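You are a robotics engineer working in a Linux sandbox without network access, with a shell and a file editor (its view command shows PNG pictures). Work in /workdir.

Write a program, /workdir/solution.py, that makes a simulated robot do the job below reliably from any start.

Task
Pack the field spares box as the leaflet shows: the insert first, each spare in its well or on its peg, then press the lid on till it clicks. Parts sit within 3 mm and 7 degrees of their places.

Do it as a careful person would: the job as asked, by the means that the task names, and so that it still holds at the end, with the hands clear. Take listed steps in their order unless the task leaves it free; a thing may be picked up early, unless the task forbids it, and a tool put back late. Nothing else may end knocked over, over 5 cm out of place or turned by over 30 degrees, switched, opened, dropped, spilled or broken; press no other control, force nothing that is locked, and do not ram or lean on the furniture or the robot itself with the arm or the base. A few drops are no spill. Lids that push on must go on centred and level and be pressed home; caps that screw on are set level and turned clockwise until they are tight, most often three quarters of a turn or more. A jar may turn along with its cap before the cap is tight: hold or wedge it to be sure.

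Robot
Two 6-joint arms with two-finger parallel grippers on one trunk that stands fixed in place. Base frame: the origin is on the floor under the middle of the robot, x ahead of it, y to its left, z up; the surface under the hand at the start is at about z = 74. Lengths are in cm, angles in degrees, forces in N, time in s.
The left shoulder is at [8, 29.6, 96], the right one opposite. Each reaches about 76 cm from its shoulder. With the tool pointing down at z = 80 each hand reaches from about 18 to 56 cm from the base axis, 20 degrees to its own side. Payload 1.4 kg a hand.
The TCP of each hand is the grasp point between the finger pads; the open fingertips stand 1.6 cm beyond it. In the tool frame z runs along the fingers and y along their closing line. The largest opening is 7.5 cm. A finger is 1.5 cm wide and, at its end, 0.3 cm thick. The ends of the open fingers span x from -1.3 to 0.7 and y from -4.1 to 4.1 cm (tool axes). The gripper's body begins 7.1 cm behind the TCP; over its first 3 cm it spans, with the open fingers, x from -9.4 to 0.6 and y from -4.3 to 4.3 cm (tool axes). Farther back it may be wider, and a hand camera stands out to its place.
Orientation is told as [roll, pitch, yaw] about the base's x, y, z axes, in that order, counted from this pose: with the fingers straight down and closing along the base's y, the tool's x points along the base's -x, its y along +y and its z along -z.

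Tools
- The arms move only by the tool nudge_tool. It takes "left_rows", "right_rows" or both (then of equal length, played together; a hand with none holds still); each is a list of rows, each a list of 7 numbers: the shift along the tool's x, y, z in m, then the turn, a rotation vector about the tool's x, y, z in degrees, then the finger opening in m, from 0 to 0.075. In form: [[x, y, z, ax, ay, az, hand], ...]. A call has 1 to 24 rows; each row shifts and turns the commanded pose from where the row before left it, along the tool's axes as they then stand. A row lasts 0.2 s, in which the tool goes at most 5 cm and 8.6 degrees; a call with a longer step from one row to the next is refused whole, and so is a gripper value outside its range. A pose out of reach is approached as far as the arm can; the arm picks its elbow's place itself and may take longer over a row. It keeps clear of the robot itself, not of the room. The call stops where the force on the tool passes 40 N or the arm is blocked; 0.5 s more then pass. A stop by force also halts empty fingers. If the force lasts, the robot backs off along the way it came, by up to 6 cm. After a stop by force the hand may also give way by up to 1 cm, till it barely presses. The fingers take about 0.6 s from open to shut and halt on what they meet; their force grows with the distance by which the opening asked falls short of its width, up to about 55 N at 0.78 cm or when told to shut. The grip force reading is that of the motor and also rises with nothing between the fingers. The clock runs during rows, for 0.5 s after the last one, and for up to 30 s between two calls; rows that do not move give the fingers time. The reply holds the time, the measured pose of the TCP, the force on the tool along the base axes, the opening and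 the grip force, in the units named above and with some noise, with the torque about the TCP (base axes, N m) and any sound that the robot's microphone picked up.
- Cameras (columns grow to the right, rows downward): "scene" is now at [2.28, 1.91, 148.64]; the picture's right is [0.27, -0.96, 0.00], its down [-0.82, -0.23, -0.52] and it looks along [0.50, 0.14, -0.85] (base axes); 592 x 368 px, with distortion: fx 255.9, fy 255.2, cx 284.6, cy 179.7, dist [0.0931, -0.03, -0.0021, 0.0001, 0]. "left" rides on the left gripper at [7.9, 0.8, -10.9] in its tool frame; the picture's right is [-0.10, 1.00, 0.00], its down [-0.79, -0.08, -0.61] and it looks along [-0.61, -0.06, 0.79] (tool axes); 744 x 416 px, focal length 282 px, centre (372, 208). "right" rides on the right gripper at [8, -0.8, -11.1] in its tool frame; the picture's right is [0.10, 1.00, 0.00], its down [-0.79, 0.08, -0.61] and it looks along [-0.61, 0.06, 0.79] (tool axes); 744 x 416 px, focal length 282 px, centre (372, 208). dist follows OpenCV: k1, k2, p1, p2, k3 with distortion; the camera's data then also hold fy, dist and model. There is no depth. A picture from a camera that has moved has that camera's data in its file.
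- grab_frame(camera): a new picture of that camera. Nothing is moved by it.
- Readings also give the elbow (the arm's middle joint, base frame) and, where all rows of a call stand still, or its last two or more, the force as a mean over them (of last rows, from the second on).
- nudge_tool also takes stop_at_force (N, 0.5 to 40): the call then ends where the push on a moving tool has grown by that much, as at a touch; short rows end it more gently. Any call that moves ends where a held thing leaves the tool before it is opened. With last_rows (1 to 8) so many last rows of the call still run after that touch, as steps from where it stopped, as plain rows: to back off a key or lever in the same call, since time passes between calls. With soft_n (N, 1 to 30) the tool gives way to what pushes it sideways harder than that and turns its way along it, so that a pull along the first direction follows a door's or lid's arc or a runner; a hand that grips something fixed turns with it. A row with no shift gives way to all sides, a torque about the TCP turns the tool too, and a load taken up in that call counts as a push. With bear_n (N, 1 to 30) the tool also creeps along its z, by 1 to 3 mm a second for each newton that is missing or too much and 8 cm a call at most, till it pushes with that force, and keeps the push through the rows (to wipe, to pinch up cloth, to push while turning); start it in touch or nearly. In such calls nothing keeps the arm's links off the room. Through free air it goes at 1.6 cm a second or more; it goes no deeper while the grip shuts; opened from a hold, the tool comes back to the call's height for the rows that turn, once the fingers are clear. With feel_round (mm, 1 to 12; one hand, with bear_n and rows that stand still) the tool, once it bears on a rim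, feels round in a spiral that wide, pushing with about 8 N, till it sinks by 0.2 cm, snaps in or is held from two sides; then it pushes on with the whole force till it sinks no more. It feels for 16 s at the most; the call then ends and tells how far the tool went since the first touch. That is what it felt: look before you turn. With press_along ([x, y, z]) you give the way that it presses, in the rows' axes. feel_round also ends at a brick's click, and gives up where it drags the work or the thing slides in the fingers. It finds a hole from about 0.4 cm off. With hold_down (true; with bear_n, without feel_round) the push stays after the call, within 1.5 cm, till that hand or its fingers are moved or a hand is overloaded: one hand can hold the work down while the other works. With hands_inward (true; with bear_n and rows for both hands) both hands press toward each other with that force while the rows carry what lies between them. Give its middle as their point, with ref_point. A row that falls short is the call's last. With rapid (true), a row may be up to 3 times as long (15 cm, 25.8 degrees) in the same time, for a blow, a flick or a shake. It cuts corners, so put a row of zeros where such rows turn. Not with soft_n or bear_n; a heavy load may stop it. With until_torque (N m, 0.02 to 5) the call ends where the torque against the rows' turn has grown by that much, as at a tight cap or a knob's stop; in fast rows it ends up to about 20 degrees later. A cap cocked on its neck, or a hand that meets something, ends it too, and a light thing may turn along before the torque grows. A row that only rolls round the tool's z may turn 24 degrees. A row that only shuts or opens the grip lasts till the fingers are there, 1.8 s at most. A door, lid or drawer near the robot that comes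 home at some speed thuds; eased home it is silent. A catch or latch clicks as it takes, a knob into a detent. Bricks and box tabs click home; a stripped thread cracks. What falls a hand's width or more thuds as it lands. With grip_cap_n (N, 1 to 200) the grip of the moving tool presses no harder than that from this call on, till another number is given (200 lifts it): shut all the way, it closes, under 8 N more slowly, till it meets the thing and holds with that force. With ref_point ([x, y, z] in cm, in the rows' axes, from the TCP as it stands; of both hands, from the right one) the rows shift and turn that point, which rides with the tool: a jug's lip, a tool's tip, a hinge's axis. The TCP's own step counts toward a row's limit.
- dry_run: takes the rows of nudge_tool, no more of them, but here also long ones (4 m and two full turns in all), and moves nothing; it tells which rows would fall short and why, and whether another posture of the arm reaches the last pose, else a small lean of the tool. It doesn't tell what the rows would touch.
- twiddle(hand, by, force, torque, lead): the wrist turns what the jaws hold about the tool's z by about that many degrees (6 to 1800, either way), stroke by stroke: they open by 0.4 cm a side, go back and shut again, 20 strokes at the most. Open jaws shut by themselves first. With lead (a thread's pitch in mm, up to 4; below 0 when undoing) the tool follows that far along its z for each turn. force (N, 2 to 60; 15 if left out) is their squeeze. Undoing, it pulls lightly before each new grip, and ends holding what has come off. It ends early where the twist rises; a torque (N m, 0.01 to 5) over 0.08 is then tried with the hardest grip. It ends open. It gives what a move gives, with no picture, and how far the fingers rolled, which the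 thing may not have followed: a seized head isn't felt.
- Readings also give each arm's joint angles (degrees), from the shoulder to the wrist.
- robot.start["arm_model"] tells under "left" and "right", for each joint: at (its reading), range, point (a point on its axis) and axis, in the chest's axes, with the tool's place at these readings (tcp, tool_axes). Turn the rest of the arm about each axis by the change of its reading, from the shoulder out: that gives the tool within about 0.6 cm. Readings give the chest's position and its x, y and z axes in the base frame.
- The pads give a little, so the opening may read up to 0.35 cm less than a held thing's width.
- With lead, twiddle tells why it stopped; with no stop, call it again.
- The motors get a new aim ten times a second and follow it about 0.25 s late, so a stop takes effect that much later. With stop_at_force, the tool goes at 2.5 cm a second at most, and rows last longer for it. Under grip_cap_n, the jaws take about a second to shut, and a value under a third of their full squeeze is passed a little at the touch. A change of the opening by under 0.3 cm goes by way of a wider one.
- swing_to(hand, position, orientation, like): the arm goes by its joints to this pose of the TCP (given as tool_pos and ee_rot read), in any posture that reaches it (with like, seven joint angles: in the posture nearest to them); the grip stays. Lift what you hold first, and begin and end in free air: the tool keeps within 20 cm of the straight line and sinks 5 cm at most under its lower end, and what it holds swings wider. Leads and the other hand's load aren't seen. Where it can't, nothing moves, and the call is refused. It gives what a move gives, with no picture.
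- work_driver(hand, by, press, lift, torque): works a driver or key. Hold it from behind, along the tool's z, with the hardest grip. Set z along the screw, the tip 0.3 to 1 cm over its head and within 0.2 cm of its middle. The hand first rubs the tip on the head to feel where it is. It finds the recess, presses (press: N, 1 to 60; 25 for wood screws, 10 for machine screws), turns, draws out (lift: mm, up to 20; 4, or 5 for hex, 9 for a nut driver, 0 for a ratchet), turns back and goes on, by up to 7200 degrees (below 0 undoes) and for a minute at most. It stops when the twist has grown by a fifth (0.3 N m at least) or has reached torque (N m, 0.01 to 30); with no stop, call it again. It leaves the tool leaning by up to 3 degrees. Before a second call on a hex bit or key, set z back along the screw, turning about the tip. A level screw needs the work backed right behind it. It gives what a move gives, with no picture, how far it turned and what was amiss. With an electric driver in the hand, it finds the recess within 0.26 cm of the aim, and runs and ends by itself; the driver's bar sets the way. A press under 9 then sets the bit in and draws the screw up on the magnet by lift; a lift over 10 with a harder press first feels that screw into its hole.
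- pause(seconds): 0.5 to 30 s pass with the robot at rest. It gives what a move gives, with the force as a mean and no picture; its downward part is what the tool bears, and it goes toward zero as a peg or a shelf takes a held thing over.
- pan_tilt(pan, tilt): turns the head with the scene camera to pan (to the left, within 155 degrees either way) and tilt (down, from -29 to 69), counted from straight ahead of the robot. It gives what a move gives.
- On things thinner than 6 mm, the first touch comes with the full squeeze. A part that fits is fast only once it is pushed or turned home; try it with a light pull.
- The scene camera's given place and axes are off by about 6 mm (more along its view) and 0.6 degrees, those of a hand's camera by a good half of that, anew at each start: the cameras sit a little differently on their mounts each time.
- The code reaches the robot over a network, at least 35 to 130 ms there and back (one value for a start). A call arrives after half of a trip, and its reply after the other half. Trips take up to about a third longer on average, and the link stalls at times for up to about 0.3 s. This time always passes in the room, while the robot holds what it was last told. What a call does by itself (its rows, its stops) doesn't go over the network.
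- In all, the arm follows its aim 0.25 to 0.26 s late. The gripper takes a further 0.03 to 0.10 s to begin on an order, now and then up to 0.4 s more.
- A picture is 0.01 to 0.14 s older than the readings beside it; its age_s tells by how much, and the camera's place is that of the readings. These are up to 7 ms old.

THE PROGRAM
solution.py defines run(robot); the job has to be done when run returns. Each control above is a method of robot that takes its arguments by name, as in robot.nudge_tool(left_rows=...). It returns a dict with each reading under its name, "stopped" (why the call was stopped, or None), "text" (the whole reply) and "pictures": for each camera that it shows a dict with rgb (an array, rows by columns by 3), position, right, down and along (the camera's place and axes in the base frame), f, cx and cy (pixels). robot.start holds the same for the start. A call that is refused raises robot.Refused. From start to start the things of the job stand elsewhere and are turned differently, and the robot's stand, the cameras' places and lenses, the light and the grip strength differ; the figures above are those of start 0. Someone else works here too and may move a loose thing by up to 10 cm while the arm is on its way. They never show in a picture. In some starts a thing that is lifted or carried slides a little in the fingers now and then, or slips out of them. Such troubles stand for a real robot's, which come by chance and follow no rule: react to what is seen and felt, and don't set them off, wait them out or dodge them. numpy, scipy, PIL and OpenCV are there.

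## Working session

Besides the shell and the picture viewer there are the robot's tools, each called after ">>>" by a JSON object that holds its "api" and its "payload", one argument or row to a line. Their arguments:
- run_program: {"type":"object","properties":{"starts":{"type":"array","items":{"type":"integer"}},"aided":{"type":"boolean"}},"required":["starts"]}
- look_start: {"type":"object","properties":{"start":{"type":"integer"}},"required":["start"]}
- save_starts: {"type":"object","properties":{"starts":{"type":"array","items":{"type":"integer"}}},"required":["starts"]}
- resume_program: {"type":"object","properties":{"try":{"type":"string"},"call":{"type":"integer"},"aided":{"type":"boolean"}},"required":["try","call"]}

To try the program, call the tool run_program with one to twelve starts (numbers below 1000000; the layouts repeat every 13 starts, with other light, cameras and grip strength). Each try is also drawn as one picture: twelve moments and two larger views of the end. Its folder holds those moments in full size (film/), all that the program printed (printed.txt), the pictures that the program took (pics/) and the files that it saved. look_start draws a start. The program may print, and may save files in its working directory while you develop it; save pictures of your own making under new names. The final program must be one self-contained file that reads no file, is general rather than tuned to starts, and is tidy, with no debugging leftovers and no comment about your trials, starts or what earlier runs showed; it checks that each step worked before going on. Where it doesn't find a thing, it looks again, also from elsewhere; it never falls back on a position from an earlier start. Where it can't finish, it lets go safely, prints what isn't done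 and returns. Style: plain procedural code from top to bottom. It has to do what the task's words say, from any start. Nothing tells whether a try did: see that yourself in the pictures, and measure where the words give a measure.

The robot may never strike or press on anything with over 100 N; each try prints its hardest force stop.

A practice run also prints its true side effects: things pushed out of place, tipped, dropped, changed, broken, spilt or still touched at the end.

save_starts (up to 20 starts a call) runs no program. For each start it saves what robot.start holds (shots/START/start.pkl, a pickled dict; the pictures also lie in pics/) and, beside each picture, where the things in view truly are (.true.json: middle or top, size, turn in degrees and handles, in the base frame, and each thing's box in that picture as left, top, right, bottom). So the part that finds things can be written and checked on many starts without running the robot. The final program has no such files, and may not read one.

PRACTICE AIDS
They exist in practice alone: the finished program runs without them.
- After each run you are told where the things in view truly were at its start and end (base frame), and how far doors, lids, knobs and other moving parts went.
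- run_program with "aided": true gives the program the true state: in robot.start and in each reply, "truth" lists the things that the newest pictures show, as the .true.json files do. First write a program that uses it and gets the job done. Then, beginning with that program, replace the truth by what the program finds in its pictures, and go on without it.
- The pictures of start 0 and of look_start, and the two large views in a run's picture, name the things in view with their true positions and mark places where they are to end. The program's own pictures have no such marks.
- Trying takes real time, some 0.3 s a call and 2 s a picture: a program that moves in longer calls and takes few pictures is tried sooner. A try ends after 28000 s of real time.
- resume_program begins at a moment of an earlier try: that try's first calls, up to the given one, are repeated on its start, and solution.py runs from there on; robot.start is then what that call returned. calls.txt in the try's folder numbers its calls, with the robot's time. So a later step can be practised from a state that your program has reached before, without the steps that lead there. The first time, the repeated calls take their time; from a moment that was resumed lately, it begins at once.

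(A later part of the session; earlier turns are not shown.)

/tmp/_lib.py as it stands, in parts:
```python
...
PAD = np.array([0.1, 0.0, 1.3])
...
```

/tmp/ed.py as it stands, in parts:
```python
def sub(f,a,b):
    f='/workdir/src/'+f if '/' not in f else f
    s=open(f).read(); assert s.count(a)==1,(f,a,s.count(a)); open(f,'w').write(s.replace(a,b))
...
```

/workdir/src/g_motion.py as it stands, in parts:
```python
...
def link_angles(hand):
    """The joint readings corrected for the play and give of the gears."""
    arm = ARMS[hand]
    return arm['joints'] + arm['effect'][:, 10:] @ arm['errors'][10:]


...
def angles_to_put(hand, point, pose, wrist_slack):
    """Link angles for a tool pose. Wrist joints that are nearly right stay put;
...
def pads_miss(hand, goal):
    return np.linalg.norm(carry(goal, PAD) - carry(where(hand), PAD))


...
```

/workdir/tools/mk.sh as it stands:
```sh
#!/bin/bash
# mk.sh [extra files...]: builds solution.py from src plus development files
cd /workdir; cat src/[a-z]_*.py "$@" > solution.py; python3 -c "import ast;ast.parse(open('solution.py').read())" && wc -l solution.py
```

```bash
cd /workdir && cat src/g_motion.py
```

```text
# ---------------------------------------------------------------- moving the soft arms
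# A joint sticks until its command leads it by some degrees, so every command
# leads by what that joint last needed in that direction, plus its give under a load.

LEAD = np.array([[-0.7, -1.7, -1.4, -1.4, -1.25, -1.1], [0.7, 1.5, 0.7, 1.5, 1.25, 1.1]])
STIFFNESS = np.radians([8000, 8000, 8000, 1000, 1000, 1000])
JITTER_SHARE = np.array([0, 0.5, 1, 0.5, 0, 0])
HOLDING_URGE = np.array([0.55, 0.3, 0.3, 0.3, 0.4, 0.4])
SMALLEST_MOVE = np.array([0.04, 0.08, 0.06, 0.1, 0.1, 0.1])
TRAVEL_HEIGHT = TABLE + 9
SHOULDER = 1


class Setback(Exception):
    """A step did not work. The job goes on from what the robot then holds and sees."""


def link_angles(hand):
    """The joint readings corrected for the play and give of the gears."""
    arm = ARMS[hand]
    return arm['joints'] + arm['effect'][:, 10:] @ arm['errors'][10:]


def angles_for(hand, poses):
    """The link angles at which the tool truly has these poses."""
    arm = ARMS[hand]
    angles = joints_for(hand, inverse(FRAMES[hand + ' foot']['pose']) @ poses @ inverse(FRAMES[hand]['pose']))
    typical = next((row for row in angles.reshape(-1, 6) if np.isfinite(row).all()), arm['joints'])
    return angles - joint_errors(hand, typical, np.zeros(6)) @ arm['errors']


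def pose_at(hand, angles):
    """The tool's true pose at these link angles."""
    true = angles + joint_errors(hand, angles, np.zeros(6)) @ ARMS[hand]['errors']
    return FRAMES[hand + ' foot']['pose'] @ arm_chain(hand, true)[0] @ FRAMES[hand]['pose']


def room_to_limits(angles):
    """Degrees left to the nearest joint limit or to a straight elbow; negative when out of reach."""
    room = np.minimum(angles - JOINT_LOW, JOINT_HIGH - angles)
    room[..., 2] = np.minimum(room[..., 2], angles[..., 2] - np.degrees(FOREARM_BEND) - 3)
    return np.nan_to_num(room.min(-1), nan=-99)


def within_limits(commands):
    low = JOINT_LOW + 0.5
    low[2] = np.degrees(FOREARM_BEND) + 3
    return np.clip(commands, low, JOINT_HIGH - 0.5)


def take_reply(reply):
    for hand, arm in ARMS.items():
        note_joints(hand, read_joints(reply, hand))
        arm['width'] = reply[hand + '_grip_width']
        FRAMES[hand]['model'] = gripper_model(arm['width'])
    STATE['reply'] = reply
    listen(reply)


def friction_band(hand, angles):
    """The middle and half the width of the range of leads within which the joints stick at these angles.
    The jitter of the motors' aim narrows it as the elbow straightens."""
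    arm = ARMS[hand]
    tool, axes, points = arm_chain(hand, angles)
    give = np.einsum('ij,ij->i', axes, np.cross(carry(tool, PAD) - points, [0, 0, -arm['load']])) / STIFFNESS
    jitter = 0.3 / np.sin(max(np.radians(angles[2]) - FOREARM_BEND, 0.1) / 2) - 0.45
    return arm['lead'].mean(0) - give, np.maximum(np.ptp(arm['lead'], axis=0) / 2 - jitter * JITTER_SHARE, 0.2)


def learn_leads(hand, ways):
    """Joints that have just slipped, each in this way (1, -1, or 0 if not), trail by the lead that they need."""
    arm, now = ARMS[hand], link_angles(hand)
    middle, half = friction_band(hand, now)
    surplus = np.clip(arm['command'] - now - middle - ways * half, -0.8, 0.8) * (half > 0.4)
    rates = np.abs(ways) * (0.2 + 0.1 * np.outer([-1, 1], ways))
    arm['lead'] = np.clip(arm['lead'] + surplus * rates, LEAD - 1.2, LEAD + 1.2)


def restate_command(robot, hand, command=None):
    """Sets the command outright, as rows add up their errors and a stop leaves it unknown.
    By default the arm stays put."""
    arm = ARMS[hand]
    if command is None:
        command, arm['urge'] = link_angles(hand) + friction_band(hand, arm['joints'])[0], np.zeros(6)
    arm['command'] = within_limits(command)
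    pose = arm_chain(hand, arm['command'])[0]
    orientation = Rotation.from_matrix((pose @ DOWN)[:3, :3]).as_euler('xyz', True)
    take_reply(robot.swing_to(hand=hand, position=pose[:3, 3].tolist(), orientation=orientation.tolist(),
                              like=list(STATE['reply'][hand + '_joint angles'])))


def send(robot, hand, commands, **options):
    """Plays joint commands, one to a row. It is a setback if the robot stops or its load slips out."""
    arm = ARMS[hand]
    rows, last = [], arm_chain(hand, arm['command'])[0]
    for command in within_limits(commands):
        pose = arm_chain(hand, command)[0]
        step = as_step(inverse(last) @ pose)
        pieces = int(max(np.linalg.norm(step[:3]) / 4.9, np.degrees(np.linalg.norm(step[3:])) / 8.5)) + 1
        for k in range(pieces):
            moved = as_pose(step * k / pieces)[:3, :3].T @ step[:3] / pieces
            rows.append([*(moved / 100).tolist(), *np.degrees(step[3:] / pieces).tolist(), arm['opening'] / 100])
        last, arm['command'] = pose, command
    for first in range(0, len(rows), 24):
        reply = robot.nudge_tool(**{hand + '_rows': rows[first:first + 24]}, **options)
        trouble = reply['stopped'] or ('out of reach' in reply['text'] and 'a pose was out of reach')
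        if trouble:
            arm.update(command=read_joints(reply, hand), load=max(arm['load'], 0))
        take_reply(reply)
        if trouble or (held_by(hand) and arm['opening'] == 0 and arm['width'] < 0.4):
            restate_command(robot, hand)
            raise Setback(trouble or 'it slipped out of the fingers')


def drive(robot, hand, path, free=True):
    """Leads the links along a path of angles; in free air it learns how far each joint trails."""
    arm, start = ARMS[hand], link_angles(hand)
    steps = np.diff(np.r_[[start], path], axis=0)
    ways = np.clip(steps / (0.3 * np.abs(steps).mean(0) + 0.02), -1, 1)
    middles, halves = np.transpose([friction_band(hand, angles) for angles in path], (1, 0, 2))
    leads = middles + ways * halves
    arm['urge'] = 0.7 * ways[-1]
    send(robot, hand, np.r_[[start + leads[0]], path + leads])
    if free:
        learn_leads(hand, np.trunc(ways[-1]) * ((link_angles(hand) - start) * ways[-1] > 1))


def inch(robot, hand, goal, coarseness=1):
    """One small step toward link angles: a joint that is off is led harder each time until it slips,
    and is eased once it is there."""
    arm, now = ARMS[hand], link_angles(hand)
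    error, (middle, half) = goal - now, friction_band(hand, now)
    off = np.abs(error) > SMALLEST_MOVE * coarseness
    harder = np.abs(arm['urge']) + 0.07 * coarseness + 0.4 * np.minimum(np.abs(error), 0.8) / half
    urge = np.sign(error) * np.where(error * arm['urge'] > 0, np.clip(harder, 0.65, 1 + 1.3 / half), 0.65)
    urge = np.where(off, urge, np.where(arm['urge'] < 0, -1, 1) * HOLDING_URGE)
    changed, arm['urge'] = off | (urge != arm['urge']), urge
    send(robot, hand, [np.where(changed, now + off * error + middle + urge * half, arm['command'])])
    learn_leads(hand, np.sign(error) * (off & ((link_angles(hand) - now) * np.sign(error) > 0.2)))


def bear(robot, hand, load):
    """Commands the joints to stay where they are under a load (N, downward). A load below zero presses down."""
    arm, now = ARMS[hand], link_angles(hand)
    arm.update(load=load, urge=np.zeros(6))
    send(robot, hand, np.linspace(arm['command'], now + friction_band(hand, now)[0], 4)[1:])


def grip(robot, hand, opening, force=200):
    arm = ARMS[hand]
    arm['opening'] = float(np.clip(opening, 0, OPEN))
    send(robot, hand, [arm['command']] * 2, grip_cap_n=force)


def line_to(hand, goal, step):
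    """Link angles along the straight way from the tool's pose to the goal."""
    start = where(hand)
    way = as_step(inverse(start) @ goal)
    count = int(max(np.linalg.norm(way[:3]), np.degrees(np.linalg.norm(way[3:])) / 2.5) / step) + 1
    path = angles_for(hand, np.array([start @ as_pose(way * (k + 1) / count) for k in range(count)]))
    path += np.linspace(1, 0, count + 1)[1:, None] * (link_angles(hand) - angles_for(hand, start))
    if not np.isfinite(path).all():
        raise Setback('a pose was out of reach')
    return path


def glide(robot, hand, goal, step=1.0, free=True):
    drive(robot, hand, line_to(hand, goal, step), free)


def angles_to_put(hand, point, pose, wrist_slack):
    """Link angles for a tool pose. Wrist joints that are nearly right stay put;
    the others keep a point of the tool true."""
    now, angles = link_angles(hand), line_to(hand, pose, 9)[-1]
    angles[3:] = np.where(np.abs(angles - now) < wrist_slack, now, angles)[3:]
    for _ in range(3):
        here = carry(pose_at(hand, angles), point)
        _, axes, points = arm_chain(hand, angles)
        slope = np.radians(np.cross(axes[:3], here - points[:3]).T)
        angles[:3] += np.linalg.solve(slope.T @ slope + 1e-4 * np.eye(3), slope.T @ (carry(pose, point) - here))
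    return angles


def pads_miss(hand, goal):
    return np.linalg.norm(carry(goal, PAD) - carry(where(hand), PAD))


def settle(robot, hand, goal, tolerance):
    """Brings the pads to their place in a tool pose by small steps; gives how far off they are left."""
    for _ in range(10):
        angles = angles_to_put(hand, PAD, goal, 2)
        if pads_miss(hand, goal) < tolerance and np.abs(angles - link_angles(hand))[3:].max() < 2:
            break
        inch(robot, hand, angles, tolerance / 0.08)
    return pads_miss(hand, goal)


def creep_up(robot, hand, start, height):
    """Lifts the pads straight up from a tool pose with the wrist held still,
    in steps so short that they keep to the line."""
    arm = ARMS[hand]
    for _ in range(int(height / 0.25) + 8):
        risen, now = (carry(where(hand), PAD) - carry(start, PAD))[2], link_angles(hand)
        if risen > height:
            return
        error = angles_to_put(hand, PAD, shift(z=risen + 0.35) @ start, 30) - now
        ways, (middle, half) = np.sign(error) * (np.abs(error) > SMALLEST_MOVE), friction_band(hand, now)
        lead = ways * np.maximum(ways * (arm['command'] - now - middle) + np.abs(error), 0.85 * half)
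        send(robot, hand, [np.where(ways == 0, arm['command'], now + middle + lead)])
        say('creep', f"{(carry(where(hand), PAD) - carry(start, PAD)) @ start[:3, 1]:.2f} {risen:.2f}")  # DEV


def lowest_point(hand, pose):
    spheres = hand_points(hand, OPEN)
    heights = [(carry(pose, spheres[:, :3])[:, 2] - spheres[:, 3]).min()]
    for name in held_by(hand):
        heights.append(carry(pose @ FRAMES[name]['pose'], FRAMES[name]['model']['creases'][:, :3])[:, 2].min())
    return min(heights)


def raised(hand, pose, height):
    """The pose raised by a height, and drawn in toward the shoulder as far as the arm's reach calls for."""
    outward = unit(pose[:2, 3] - [6, 30 * SIDE[hand]])
    options = [shift(*-outward * pull, height) @ pose for pull in (0, 1, 2, 4, 7)]
    return next((option for option in options if room_to_limits(angles_for(hand, option)) > 2.5), pose)


def rise(robot, hand):
    """Takes the hand and its load straight up until they are truly above everything on the table."""
    for attempt in range(6):
        lack = TRAVEL_HEIGHT - lowest_point(hand, where(hand))
        if lack < 0.7:
            return
        glide(robot, hand, raised(hand, where(hand), min(lack + 0.3 + 0.3 * attempt, 4.5)), 1.2)
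    if lack > 2:
        raise Setback('the hand could not rise')


def travel(robot, hand, goal):
    """Goes by the joints to a pose above the things, keeping the hand and its load above them."""
    rise(robot, hand)
    start, end = link_angles(hand), angles_for(hand, goal)
    if room_to_limits(end) < 0:
        raise Setback('a pose was out of reach')
    speed = np.array([4, 5, 6, 7, 7, 7]) * (0.8 if held_by(hand) else 1)
    count = int((np.abs(end - start) / speed).max() * 1.3) + 2
    share = np.linspace(0, 1, count + 1)[1:]
    share = (share + (1 - np.cos(np.pi * share)) / 2) / 2
    path = start + share[:, None] * (end - start)
    for k in range(count - 1):
        pose = pose_at(hand, path[k])
        lack = TRAVEL_HEIGHT + 1 - lowest_point(hand, pose)
        if lack > 0:
            path[k] = angles_for(hand, raised(hand, pose, lack))
    drive(robot, hand, path)
    restate_command(robot, hand, ARMS[hand]['command'])


def park(robot, hand):
    pose = tool_pose((22, 48 * SIDE[hand], 96), 25 * SIDE[hand], 5)
    if np.linalg.norm(where(hand)[:3, 3] - pose[:3, 3]) > 5:
        travel(robot, hand, pose)


def make_way(robot, hand):
    """Parks the other hand."""
    park(robot, 'right' if hand == 'left' else 'left')


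def begin_motion(robot):
    STATE['clicked'] = False
    for arm in ARMS.values():
        arm.update(lead=LEAD.copy(), load=0, urge=np.zeros(6), opening=OPEN)
    take_reply(robot.start)
    for hand in ARMS:
        restate_command(robot, hand)
```

```bash
cd /workdir && cat src/j_handle.py
```

```text
# ---------------------------------------------------------------- picking and placing

HOVER = 0.45
# Where the foot is tried, from the middle of its seat, when it does not go in at once.
SEARCH_OFFSETS = np.r_[np.zeros((2, 3)), 0.08 * circle(4), 0.15 * circle(6)[[0, 3, 1, 4, 2, 5]]]
WEIGHTS = {'insert': 1.7, 'lid': 1.0}


def lose(name):
    """Marks a thing's place as unknown; its frame keeps the place where it last was."""
    rehang(name, None)
    FRAMES[name]['lost'] = True


def top_of(name):
    return carry(where(name), FRAMES[name]['model']['creases'][:, :3])[:, 2].max()


def aim_grip(robot, name, plan):
    """Looks at the thing to be picked and gives the tool's pose for the grip."""
    if look(robot, plan['hand'])['status'].get(name) == 'missing':
        lose(name)
        raise Setback('it is not where it was')
    moved = as_step(inverse(plan['source']) @ where(name))
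    if np.linalg.norm(moved[:3]) > 1.2 or np.linalg.norm(moved[3:]) > 0.3 or is_packed(name):
        raise Setback('it stands otherwise than it seemed to')
    return where(name) @ plan['pick']


def check_hold(robot, name, hand):
    """Looks at a thing in the hand; gives what else the picture shows."""
    for _ in range(2):
        status = look(robot, hand)['status']
        if status.get(name) != 'missing':
            return status
    raise Setback('it is not in the fingers as it should be')


def pick_up(robot, name, plan):
    hand, kind = plan['hand'], FRAMES[name]['kind']
    make_way(robot, hand)
    ARMS[hand]['opening'] = plan['opening']
    travel(robot, hand, overhead(hand, plan['source'] @ plan['pick'], plan['source']))
    over_top = top_of(name) + 1.6 - carry(where(name) @ plan['pick'], PAD)[2]
    for height, tolerance in ((over_top, 0.3), (0, 0.2)):
        goal = above(hand, aim_grip(robot, name, plan), height)
        glide(robot, hand, goal)
        miss = settle(robot, hand, goal, tolerance)
    if miss > 0.7 or settle(robot, hand, aim_grip(robot, name, plan), 0.1) > 0.45:
        raise Setback('the hand could not get to it')
    note('grasp', name, plan)  # DEV
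    grip(robot, hand, 0, 200 if name in LARGE else 25)
    note('gripped', name, plan)  # DEV
    if abs(ARMS[hand]['width'] + 0.1 - plan['width']) > 0.3:
        grip(robot, hand, plan['opening'])
        lose(name)
        raise Setback('the fingers did not close on it')
    loosen(name, doubt(0.1, 0.02, 1.5, 12 if kind == 'nut' else 2))
    rehang(name, hand)
    ARMS[hand]['load'] = WEIGHTS.get(name, 0.2)
    rise(robot, hand)
    check_hold(robot, name, hand)
    STATE['clicked'] = False
    note('lifted', name, plan)  # DEV


def goal_of(name, plan):
    """The pose in which a held thing is to rest. A spare may be turned about its own axis as it sits in the fingers."""
    twist = 0 if name in LARGE else heading(plan['pick'] @ FRAMES[name]['pose'])
    return where(plan['parent']) @ plan['goal'] @ turn('z', twist)


def tool_for(name, plan):
    return goal_of(name, plan) @ inverse(FRAMES[name]['pose'])


def height_left(name, plan):
    return where(name)[2, 3] - goal_of(name, plan)[2, 3]


def watch(robot, name, plan):
    """Looks at a held thing and at its seat; tells whether the seat is hidden."""
    status = check_hold(robot, name, plan['hand']).get(plan['parent'])
    if status == 'missing':
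        raise Setback(f"the {plan['parent']} is not where it was")
    return status == 'hidden'


def peer_past(robot, name, plan):
    """Holds a large thing aside for a look at the box that it hides."""
    hand, over = plan['hand'], where(plan['hand'])
    aside = max((over @ shift(y=y) for y in (7, -7)), key=lambda pose: room_to_limits(angles_for(hand, pose)))
    glide(robot, hand, aside)
    watch(robot, name, plan)
    glide(robot, hand, overhead(hand, tool_for(name, plan), goal_of(name, plan)))


def bring_over(robot, name, plan, heights):
    """Carries a held thing over its goal and comes down to each of these heights in turn."""
    hand = plan['hand']
    travel(robot, hand, overhead(hand, tool_for(name, plan), goal_of(name, plan)))
    for height in heights:
        if watch(robot, name, plan) and name in LARGE:
            peer_past(robot, name, plan)
        goal = above(hand, tool_for(name, plan), height)
        glide(robot, hand, goal)
        settle(robot, hand, goal, 0.3)


def shoulder_way(hand, point):
    """How far a point that rides with the tool goes for each degree of the shoulder."""
    _, axes, points = arm_chain(hand, link_angles(hand))
    return np.radians(np.cross(axes[SHOULDER], point - points[SHOULDER]))


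def misalignment(name, plan, mouth):
    """How far a held thing's rim would miss a pose if the shoulder alone lowered it there."""
    foot = where(name)[:3, 3]
    way = shoulder_way(plan['hand'], foot)
    miss = foot + way / way[2] * (mouth[2, 3] - foot[2]) - mouth[:3, 3]
    turned = as_step(inverse(mouth) @ where(name))[3:] * FRAMES[name]['model']['radius']
    return np.linalg.norm(np.r_[miss, turned * ([0.3, 0.3, 0.7] if name in LARGE else [0.25, 0.25, 0])])


def line_up(robot, name, plan, lift):
    """Holds a thing just over the mouth of its seat, so that lowering the shoulder alone takes it in."""
    hand, large = plan['hand'], name in LARGE
    tolerance, wrist_slack = (0.06, 0.25) if large else (0.04, 1.2)
    watch(robot, name, plan)
    for _ in range(4):
        mouth, in_hand = lift @ goal_of(name, plan), FRAMES[name]['pose']
        way = shoulder_way(hand, mouth[:3, 3])
        tool = shift(*way / way[2] * HOVER) @ mouth @ inverse(in_hand)
        for step in range(25):
            angles, now = angles_to_put(hand, in_hand[:3, 3], tool, wrist_slack), link_angles(hand)
            if abs((angles - now)[SHOULDER] * way[2]) < 0.25:
                angles[SHOULDER] = now[SHOULDER]
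                if misalignment(name, plan, mouth) < tolerance + 0.001 * step:
                    break
            inch(robot, hand, angles)
        inch(robot, hand, link_angles(hand))
        note('inched', name, plan, lift)  # DEV
        watch(robot, name, plan)
        note('lined', name, plan, lift)  # DEV
        if misalignment(name, plan, lift @ goal_of(name, plan)) < tolerance + 0.025:
            return


def dip(robot, hand, level):
    """Lowers the pads to a level by the shoulder alone, or until the hand bears lightly on something."""
    arm = ARMS[hand]
    sticking = sum(friction_band(hand, arm['joints']))[SHOULDER]
    for _ in range(20):
        command, angle = arm['command'].copy(), link_angles(hand)[SHOULDER]
        if carry(where(hand), PAD)[2] < level or command[SHOULDER] - angle > sticking + 1.2:
            return
        command[SHOULDER] = max(command[SHOULDER] + 0.3, angle + sticking - 0.2)
        send(robot, hand, [command])


def lower(robot, name, plan, height):
    """Dips a held thing to a height above its goal."""
    dip(robot, plan['hand'], carry(where(plan['hand']), PAD)[2] + height - height_left(name, plan))


def unsettle_box():
    """Contact may have shifted the box, and the insert in it."""
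    loosen('box', doubt(0.15, 0, 0, 0.6))
    if FRAMES['insert']['parent'] == 'box':
        loosen('insert', doubt(0.05, 0, 0, 0.2))


def let_go(robot, hand, opening):
    """Opens the fingers and draws them up past what they held."""
    start, tops = where(hand), [top_of(name) for name in held_by(hand)]
    bear(robot, hand, 0)
    grip(robot, hand, opening)
    for name in held_by(hand):
        rehang(name, None)
    creep_up(robot, hand, start, max(tops, default=0) + 0.3 - carry(start, PAD)[2])
    rise(robot, hand)


def release_opening(name, plan):
    """How wide the fingers can open round a held thing without coming much nearer to others."""
    tool, solids = where(plan['hand']), solids_near(where(name)[:3, 3], all_but(name))
    openings = [min(OPEN, plan['width'] + extra) for extra in (2, 1.6, 1.3, 1.0, RELEASE)]
    floor = carry(tool, PAD)[2] + 0.4
    gaps = [clearance(hand_points(plan['hand'], opening), [tool], solids, floor) for opening in openings]
    return next(opening for opening, gap in zip(openings, gaps) if gap > min(gaps[-1] - 0.03, 0.45))


def confirm_rest(robot, name, plan, pose, cov):
    """Lets go of a thing and sees whether it stays at this pose."""
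    say('release', release_opening(name, plan) - plan['width'])  # DEV
    let_go(robot, plan['hand'], release_opening(name, plan))
    set_frame(name, plan['parent'], inverse(where(plan['parent'])) @ pose, cov)
    if plan['parent']:
        unsettle_box()
    status = look(robot, plan['hand'])['status'].get(name)
    note('rests', name, plan)  # DEV
    if status == 'missing':
        lose(name)
        raise Setback('it did not stay where it was put')


def set_down(robot, name, plan):
    """Stands a held thing on the table."""
    bring_over(robot, name, plan, [0.8])
    lower(robot, name, plan, -0.15)
    pose = shift(*where(name)[:2, 3] - plan['goal'][:2, 3]) @ goal_of(name, plan)
    confirm_rest(robot, name, plan, pose, doubt(0.2, 0.03, 0.1, 5, room_axes(pose)))


def push_down(robot, name, plan):
    """Takes a thing that has entered its seat down to the floor of it."""
    hand = plan['hand']
    glide(robot, hand, shift(z=-height_left(name, plan) - 0.1) @ where(hand), 0.5, free=False)
    lower(robot, name, plan, 0)
    unsettle_box()
    watch(robot, name, plan)
    note('pushed', name, plan)  # DEV
    return height_left(name, plan) < (0.35 if name in LARGE or name in DROP else 0.6)


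def put_in(robot, name, plan):
    """Puts a held thing into its seat."""
    hand, depth = plan['hand'], seat_of(name)[2]
    if name not in STATE['offered']:
        STATE['offered'].append(name)
    over_rim = where('box')[2, 3] + BOX['height'] + 0.8 - goal_of(name, plan)[2, 3]
    bring_over(robot, name, plan, [over_rim, depth + 0.9] if name in SPARES else [depth + 1.2])
    for offset in SEARCH_OFFSETS:
        line_up(robot, name, plan, shift(*offset[:2], depth))
        checkpoint('hover')  # DEV
        lower(robot, name, plan, depth - (0.5 if name == 'lid' else 0.3))
        note('dipped', name, plan, shift(z=depth))  # DEV
        if height_left(name, plan) < depth - 0.2 and (name == 'lid' or push_down(robot, name, plan)):
            cov = doubt(0.06, 0.1, 0.4, 0.4) if name in LARGE else doubt(0.04, 0.05, 1, 8)
            return confirm_rest(robot, name, plan, goal_of(name, plan) @ shift(z=-DROP.get(name, 0)), cov)
        glide(robot, hand, shift(z=depth + 0.8 - height_left(name, plan)) @ where(hand), 0.5, free=False)
        unsettle_box()
    raise Setback('it would not go into its place')


def pressing_pose(hand):
    """The most upright tool pose with the fingertips on the middle of the lid's handle, and its cost."""
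    spot = carry(where('lid'), np.array([0, 0, LID['handle'][4]]))
    azimuth = np.degrees(np.arctan2(spot[1] - 30 * SIDE[hand], spot[0] - 6))
    for tilt in range(10, 55, 3):
        pose = tool_pose(spot, azimuth, tilt) @ shift(-0.9, 0, -FINGER[0][0])
        if angles_for(hand, pose)[2] > 60:
            break
    return tilt, pose


def press_lid(robot):
    """Presses on the middle of the lid, straight down and harder and harder, until it clicks."""
    hand = min(SIDE, key=lambda hand: pressing_pose(hand)[0])
    make_way(robot, hand)
    ARMS[hand]['opening'] = 0.3
    travel(robot, hand, above(hand, pressing_pose(hand)[1], 4))
    for height in (1.8, 0.8):
        if look(robot, hand)['status'].get('lid') == 'missing':
            raise Setback('the box is not where it was')
        goal = above(hand, pressing_pose(hand)[1], height)
        glide(robot, hand, goal)
        settle(robot, hand, goal, 0.2)
    dip(robot, hand, carry(goal, PAD)[2] - 1.5)
    for force in range(6, 31, 3):
        home = STATE['clicked'] and force > 20
        bear(robot, hand, -force)
        say('press', force, STATE['reply'][hand + '_wrist_force'], where(hand)[:3, 3] - goal[:3, 3], ARMS[hand]['command'] - link_angles(hand))  # DEV
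        if home:
            break
    STATE['lid home'] = STATE['clicked']
    bear(robot, hand, 0)
    glide(robot, hand, above(hand, where(hand), 4))
    unsettle_box()
    look(robot, hand)
    if not STATE['lid home']:
        rehang('lid', None)
        raise Setback('it did not click')
```

```bash
cd /workdir && cat src/k_job.py && cat tools/plan_test.py
```

```text
# ---------------------------------------------------------------- the job

ORDER = ['insert', *SPARES, 'lid']
FIRST_VIEWS = [(38, -15), (58, -15), (58, 18), (38, 18)]
MORE_VIEWS = [(28, 25), (48, 32), (66, 25), (66, 4), (48, 4), (28, 4),
              (28, -10), (28, -25), (48, -30), (66, -22), (66, -6)]
AROUND = np.array([(0, 0), (7, 0), (-7, 0), (0, 9), (0, -9)])


def look_at(robot, spot):
    """Looks at a spot of the bench with the nearer hand's camera."""
    hand = 'left' if spot[1] > 0 else 'right'
    spot = np.clip(spot, (26, -50), (68, 55))
    azimuth = np.degrees(np.arctan2(spot[1] - 30 * SIDE[hand], spot[0] - 6))
    poses = [tool_pose((*spot, TABLE), azimuth, tilt) @ shift(1.4, 0, -17) for tilt in range(8, 50, 8)]
    make_way(robot, hand)
    ARMS[hand]['opening'] = OPEN
    travel(robot, hand, next((pose for pose in poses if room_to_limits(angles_for(hand, pose)) > 5), poses[-1]))
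    return look(robot, hand)


def overview(robot, pan=12, tilt=56):
    """Looks at the whole bench with the hands out of the way."""
    for hand in SIDE:
        park(robot, hand)
    take_reply(robot.pan_tilt(pan=pan, tilt=tilt))
    return look(robot, 'scene')


def find_large_things(robot):
    for pan, tilt in ((12, 56), (22, 52), (2, 60)):
        if any(map(is_lost, ('insert', 'lid', 'box'))):
            shot = overview(robot, pan, tilt)
            for names in (['insert'], ['lid', 'box'], ['picking tray']):
                search(shot, names)
    if is_lost('lid tray') and not is_lost('insert') and not is_lost('lid'):
        middle = (where('insert')[:2, 3] + where('lid')[:2, 3]) / 2
        pose = shift(*middle, TABLE) @ turn('z', heading(where('insert')))
        set_frame('lid tray', None, pose, doubt(0.5, 0.02, 0.1, 2), model=MODELS['lid tray'], kind='lid tray')


def find_moved_box(shot):
    """Finds the box, with what is in it, within a hand's width of where it was."""
    names, wide = ['box'] + [name for name in ORDER if is_packed(name)], doubt(5, 0.02, 0.1, 15)
    best = max((fit_frames(shot, names, wide) for _ in range(8)), key=rating)
    if rating(best) > max(0.75, rating(fit_frames(shot, names)) + 0.1):
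        loosen('box', wide)
        learn(best['slope'], best['information'], best['pull'])


def sits_there(shot, name):
    """Whether a picture plainly shows a thing where its frame is, or nearly there."""
    exact, nearly = fit_frames(shot, [name]), fit_frames(shot, [name], slack(name))
    if name in LARGE:
        return rating(nearly) > 1
    return any(result and result['share'] > 0.5 and result['edge_match'] > least and colours_agree(result, name)
               for result, least in ((exact, 0.55), (nearly, 0.7)))


def find_in_seat(shot, name):
    """Sees whether a lost thing that was on its way to its seat sits there after all."""
    parent, seat, _ = seat_of(name)
    if is_lost(name) and not is_lost(parent) and (name in LARGE or is_packed('insert')):
        last, seat = FRAMES[name]['pose'], seat @ shift(z=-DROP.get(name, 0))
        if name == 'insert' and (inverse(where(parent)) @ last)[0, 0] < 0:
            seat = seat @ turn('z', 180)
        cov = doubt(0.06, 0.1, 0.5, 0.5) if name in LARGE else doubt(0.04, 0.05, 1, 20)
        set_frame(name, parent, seat, cov, lost=False)
        if not sits_there(shot, name) or follow(shot, name) != 'seen':
            FRAMES[name].update(parent=None, pose=last, lost=True)


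def find(robot, names):
    """Looks from one place after another until these things are known, first around where they last were."""
    for leniency in (0, 0.12):
        find_large_things(robot)
        near = [where(name)[:2, 3] + step for name in names if name in FRAMES and is_lost(name) for step in AROUND]
        for spot in near + (MORE_VIEWS + FIRST_VIEWS):
            if not any(map(is_lost, names)):
                return
            shot = look_at(robot, spot)
            for name in STATE['offered']:
                find_in_seat(shot, name)
            search(shot, [name for name in LARGE if name != 'lid tray'])
            for lying in (False, True):
                search(shot, SPARES, (spot, (15, 25)), lying, leniency)
        if any(map(is_lost, names)):
            for name in ORDER + ['box'] * (not any(map(is_packed, ORDER))):
                if not is_lost(name) and not is_packed(name):
                    lose(name)


def survey(robot):
    find_large_things(robot)
    for spot in FIRST_VIEWS:
        search(look_at(robot, spot), SPARES)
    STATE['surveyed'] = True
    find(robot, ['box', *ORDER])


def check_contents(robot):
    """Sees the insert and every spare in its seat before the lid goes on."""
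    unseen = ORDER[:-1]
    for step in AROUND:
        status = look_at(robot, where('box')[:2, 3] + step)['status']
        unseen = [name for name in unseen if status.get(name) != 'seen']
        if not unseen:
            break
    for name in set(unseen) & set(SPARES):
        lose(name)
    amiss = [name for name in ORDER[:-1] if name in unseen or not is_packed(name)]
    if amiss:
        raise Setback('not seen to sit right: ' + ', '.join(amiss))


def empty_hands(robot):
    """After a setback: takes the hands up, sees where the box now is and puts down what is still held."""
    for hand, arm in ARMS.items():
        restate_command(robot, hand)
        if arm['opening'] > 0 or arm['width'] < 0.4 or not held_by(hand):
            for name in held_by(hand):
                lose(name)
            let_go(robot, hand, max(arm['opening'], arm['width'] + RELEASE))
    if not is_lost('box'):
        find_moved_box(overview(robot))
    for name in held_by('left') + held_by('right'):
        set_down(robot, name, plan_putting_aside(name, STATE['plan']))


def advance(robot, name, failed):
    """Takes a thing one move nearer to being packed."""
    if name == 'lid' and not covers('box', where('lid')[:3, 3]):
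        check_contents(robot)
    if not is_packed(name):
        plan = STATE['plan'] = plan_next(name, failed)
        note('plan', name, plan)  # DEV
        pick_up(robot, name, plan)
        checkpoint('held')  # DEV
        (put_in if plan['parent'] else set_down)(robot, name, plan)
        checkpoint('done')  # DEV
    elif name == 'lid':
        press_lid(robot)


def pack(robot):
    """Packs the things in the leaflet's order, going back to any that is no longer in its seat."""
    failed, troubled = {name: [] for name in ORDER}, False
    for _ in range(80):
        name = 'lid' if is_packed('lid') else next(name for name in ORDER if not is_packed(name))
        if STATE['lid home'] or len(failed[name]) > 7:
            return
        try:
            if troubled:
                empty_hands(robot)
            STATE['plan'], troubled = None, False
            if not STATE['surveyed']:
                survey(robot)
                checkpoint('surveyed')  # DEV
            find(robot, ['box', name])
            if is_lost('box') or is_lost(name):
                return
            advance(robot, name, failed[name])
        except (Setback, robot.Refused) as trouble:
            print(f'Setback with the {name}: {trouble}')
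            failed[name].append(STATE['plan'] and (STATE['plan']['hand'], STATE['plan']['tilt']))
            troubled = True


def withdraw(robot):
    """Puts down what is still held and takes both hands clear."""
    for _ in range(3):
        try:
            if held_by('left') + held_by('right'):
                empty_hands(robot)
            for hand in SIDE:
                park(robot, hand)
            return
        except (Setback, robot.Refused) as trouble:
            print(f'Setback while taking the hands clear: {trouble}')


def run(robot):
    STATE.update({'plan': None, 'offered': [], 'surveyed': False, 'lid home': False})
    begin_estimate(robot.start)
    begin_motion(robot)
    pack(robot)
    withdraw(robot)
    left_over = [name for name in ORDER if not is_packed(name)]
    if left_over:
        print('Not packed: ' + ', '.join(left_over))
    print('The lid has clicked home.' if STATE['lid home'] else 'The lid is not pressed home.')
exec(open('/workdir/tools/lib.py').read())
def setup(s):
    d=pickle.load(open(f'shots/{s}/start.pkl','rb')); begin_estimate(d)
    TH=layout_truth(s); place_truth(TH)
    for n,(k,T,t) in truth_things(TH).items():
        if t['tilt']>45: FRAMES[n]['pose']=shift(*t['centre'][:2],74)@turn('z',t['yaw'])@rests(k,9,True)[0]
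for s in map(int,sys.argv[1:]):
    setup(s); t0=time.time(); txt=str(len(things())); moves=0
    for n in ['insert',*SPARES,'lid']:
        if is_lost(n): txt+=' '+n+':absent'; continue
        txt+=' '+n[:3]+':'
        for k in range(4):
            try: p=plan_next(n,[])
            except Setback: txt+='NONE'; par,seat,_=seat_of(n); FRAMES[n]['pose']=where(par)@seat; break
            txt+=f"{p['hand'][0]}{p['tilt']}{'H'*(p['style'][3]>2)}/{p['cost']:.0f}"+('' if p['parent'] else f"({p['target'][0,3]:.0f},{p['target'][1,3]:.0f})>"); FRAMES[n]['pose']=p['target']; moves+=1
            if p['parent']: rehang(n,p['parent']); break
    print(s,f'{time.time()-t0:.0f}s',moves,txt,flush=True)
```

```bash
cd /workdir && export OMP_NUM_THREADS=1 OPENBLAS_NUM_THREADS=1 && tools/mk.sh tools/dev.py && (timeout 560 python3 tools/plan_test.py 0 1 2 3 4 5 6 > /tmp/pa.txt 2>&1 & timeout 560 python3 tools/plan_test.py 7 8 9 10 11 12 > /tmp/pb.txt 2>&1; wait); cat /tmp/pa.txt /tmp/pb.txt
```

```text
2086 solution.py
0 9s 15 14 ins:l16/1 pot:r55/13(38,-0)>l36/7 oil:l42/7 ree:l47/9 pri:r53/6(33,-0)>l16/1 fil:l-8/2 fil:r16/6(33,-5)>l8/3 nut:l8/2 nut:r0/7(28,0)>l0/4 spr:l24/5 lid:l36/5
1 8s 15 14 ins:l16/3 pot:r42/6(33,20)>l-8/2 oil:r16/7(33,10)>l30/4 ree:l36/8 pri:r24/6(33,15)>l16/3 fil:l36/4 fil:l30/5 nut:l8/3 nut:l55H/24(33,-0)>l0/3 spr:l16/4 lid:l36/7
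2 9s 15 14 ins:l16/1 pot:l36/7 oil:r0/5(33,0)>l24/2 ree:l36/8 pri:l16/1 fil:l-8/2 fil:l16/3 nut:r-8/6(33,-5)>l8/2 nut:r51/9(28,0)>l0/4 spr:l53/11(38,0)>l16/4 lid:l36/5
3 9s 15 14 ins:l8/1 pot:l57/7(28,5)>l-8/2 oil:l30/4 ree:l36/7 pri:r47/5(33,-10)>l16/1 fil:r24/6(33,-5)>l-8/3 fil:r30/6(28,-5)>l0/2 nut:r36/5 nut:r24/7 spr:l16/3 lid:l36/5
4 9s 16 14 ins:l16/4 pot:l36/7 oil:l8/1 ree:l47/9(28,-5)>l0/5 pri:l55/17(38,-5)>l24/2 fil:l-8/2 fil:r59/8(33,-5)>l8/3 nut:l0/2 nut:l30/4 spr:r24/6(33,0)>l0/3 lid:l51/7(28,0)>l-8/2
5 8s 16 14 ins:l0/2 pot:l-8/2 oil:l42/4(38,-0)>l8/0 ree:r8/8(38,-0)>l0/5 pri:l30/5 fil:l-8/4 fil:r30/3 nut:r51/8(38,-5)>l16/3 nut:r-8/8(33,-15)>l30/5 spr:l51/8(33,-5)>l0/3 lid:l36/5
6 9s 13 14 ins:l24/3 pot:l-8/5 oil:l36/6 ree:l47/9 pri:l30/10 fil:l36/5 fil:l30/5 nut:l36/5 nut:l8/3 spr:l0/5 lid:l47/13(28,-5)>r-8/8(28,-15)>l24/4
7 8s 15 14 ins:l8/2 pot:r0/5(28,-0)>l-8/2 oil:r36/7(33,5)>l0/3 ree:l36/7 pri:r53/9(38,-0)>l24/3 fil:l59/10(38,-5)>l36/4 fil:l30/5 nut:l8/3 nut:l0/3 spr:l16/5 lid:l36/7
8 8s 15 14 ins:l16/2 pot:l51/14 oil:r8/5(33,-10)>l24/2 ree:r47/11(33,15)>l-8/7 pri:l16/1 fil:l36/8(33,0)>l0/3 fil:r0/6(33,0)>l8/3 nut:l16/4 nut:l30/6 spr:l30/6 lid:l30/4
9 10s 16 14 ins:l8/2 pot:l42/7 oil:r55/7(33,10)>l8/1 ree:r36/8(33,10)>l0/5 pri:r-40/6(33,-15)>l24/2 fil:l-8/2 fil:r53/7(33,-0)>l8/3 nut:l30/5 nut:r53/17(38,-5)>l30/5 spr:l24/7 lid:l36/5
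10 8s 14 14 ins:l0/2 pot:r36/7 oil:r24/2 ree:r24/8(33,-0)>l0/5 pri:r16/1 fil:l-8/3 fil:l47/7(38,-20)>r8/3 nut:l24/4 nut:l30/5 spr:r51/8(33,0)>l0/3 lid:l30/5
11 9s 16 14 ins:l0/2 pot:r24/5(28,5)>l-8/1 oil:l42/5(28,-10)>l8/1 ree:r0/8(28,0)>l0/5 pri:r53/7(38,-5)>l24/2 fil:l59/10(33,-15)>l30/4 fil:l24/4 nut:l36/7 nut:l30/6 spr:r24/7 lid:l36/5
12 4s 12 14 ins:l16/1 pot:l36/7 oil:l24/3 ree:l47/10 pri:l16/1 fil:l-8/3 fil:l8/3 nut:l16/4 nut:l0/4 spr:r53/17(38,-0)>l16/4 lid:l42/6
```

```bash
cd /workdir && python3 - <<'E'
exec(open('/tmp/ed.py').read())
sub('src/g_motion.py','''    for _ in range(10):
        angles = angles_to_put(hand, PAD, goal, 2)
        if pads_miss(hand, goal) < tolerance and np.abs(angles - link_angles(hand))[3:].max() < 2:
''','''    for step in range(14):
        angles = angles_to_put(hand, PAD, goal, 2)
        if pads_miss(hand, goal) < tolerance + 0.015 * step and np.abs(angles - link_angles(hand))[3:].max() < 2:
''')
E
cat /tmp/ed.py; grep -n "0.015 \* step" src/g_motion.py; awk 'length>120 && !/# DEV/ {print FILENAME": "FNR}' src/*.py; tools/mk.sh tools/dev.py; rm -rf /tmp/src_033; cp -r src /tmp/src_033; cat tools/clean.sh tools/fix.sh
```

```text
def sub(f,a,b):
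    f='/workdir/src/'+f if '/' not in f else f
    s=open(f).read(); assert s.count(a)==1,(f,a,s.count(a)); open(f,'w').write(s.replace(a,b))
def between(f,a,b,new):
    f='/workdir/src/'+f if '/' not in f else f
    s=open(f).read(); assert s.count(a)==1,(f,a,s.count(a)); i=s.index(a); j=s.index(b,i+1) if b else len(s); open(f,'w').write(s[:i]+new+s[j:])
194:        if pads_miss(hand, goal) < tolerance + 0.015 * step and np.abs(angles - link_angles(hand))[3:].max() < 2:
2086 solution.py
#!/bin/bash
# clean.sh OUT: the final program, without development lines
cd /workdir; python3 - "$1" <<'P'
import glob,re,sys
parts=[''.join(l for l in open(f) if not l.rstrip().endswith('# DEV')).strip('\n') for f in sorted(glob.glob('src/[a-z]_*.py'))]
open(sys.argv[1],'w').write('\n\n\n'.join(parts)+'\n')
P
wc -l $1
#!/bin/bash
# puts the development log in the place of the printed text
for d in /workdir/runs/$1*; do [ -f $d/log.txt ] && [ ! -f $d/stdout.txt ] && mv $d/printed.txt $d/stdout.txt && cp $d/log.txt $d/printed.txt; done; true
```

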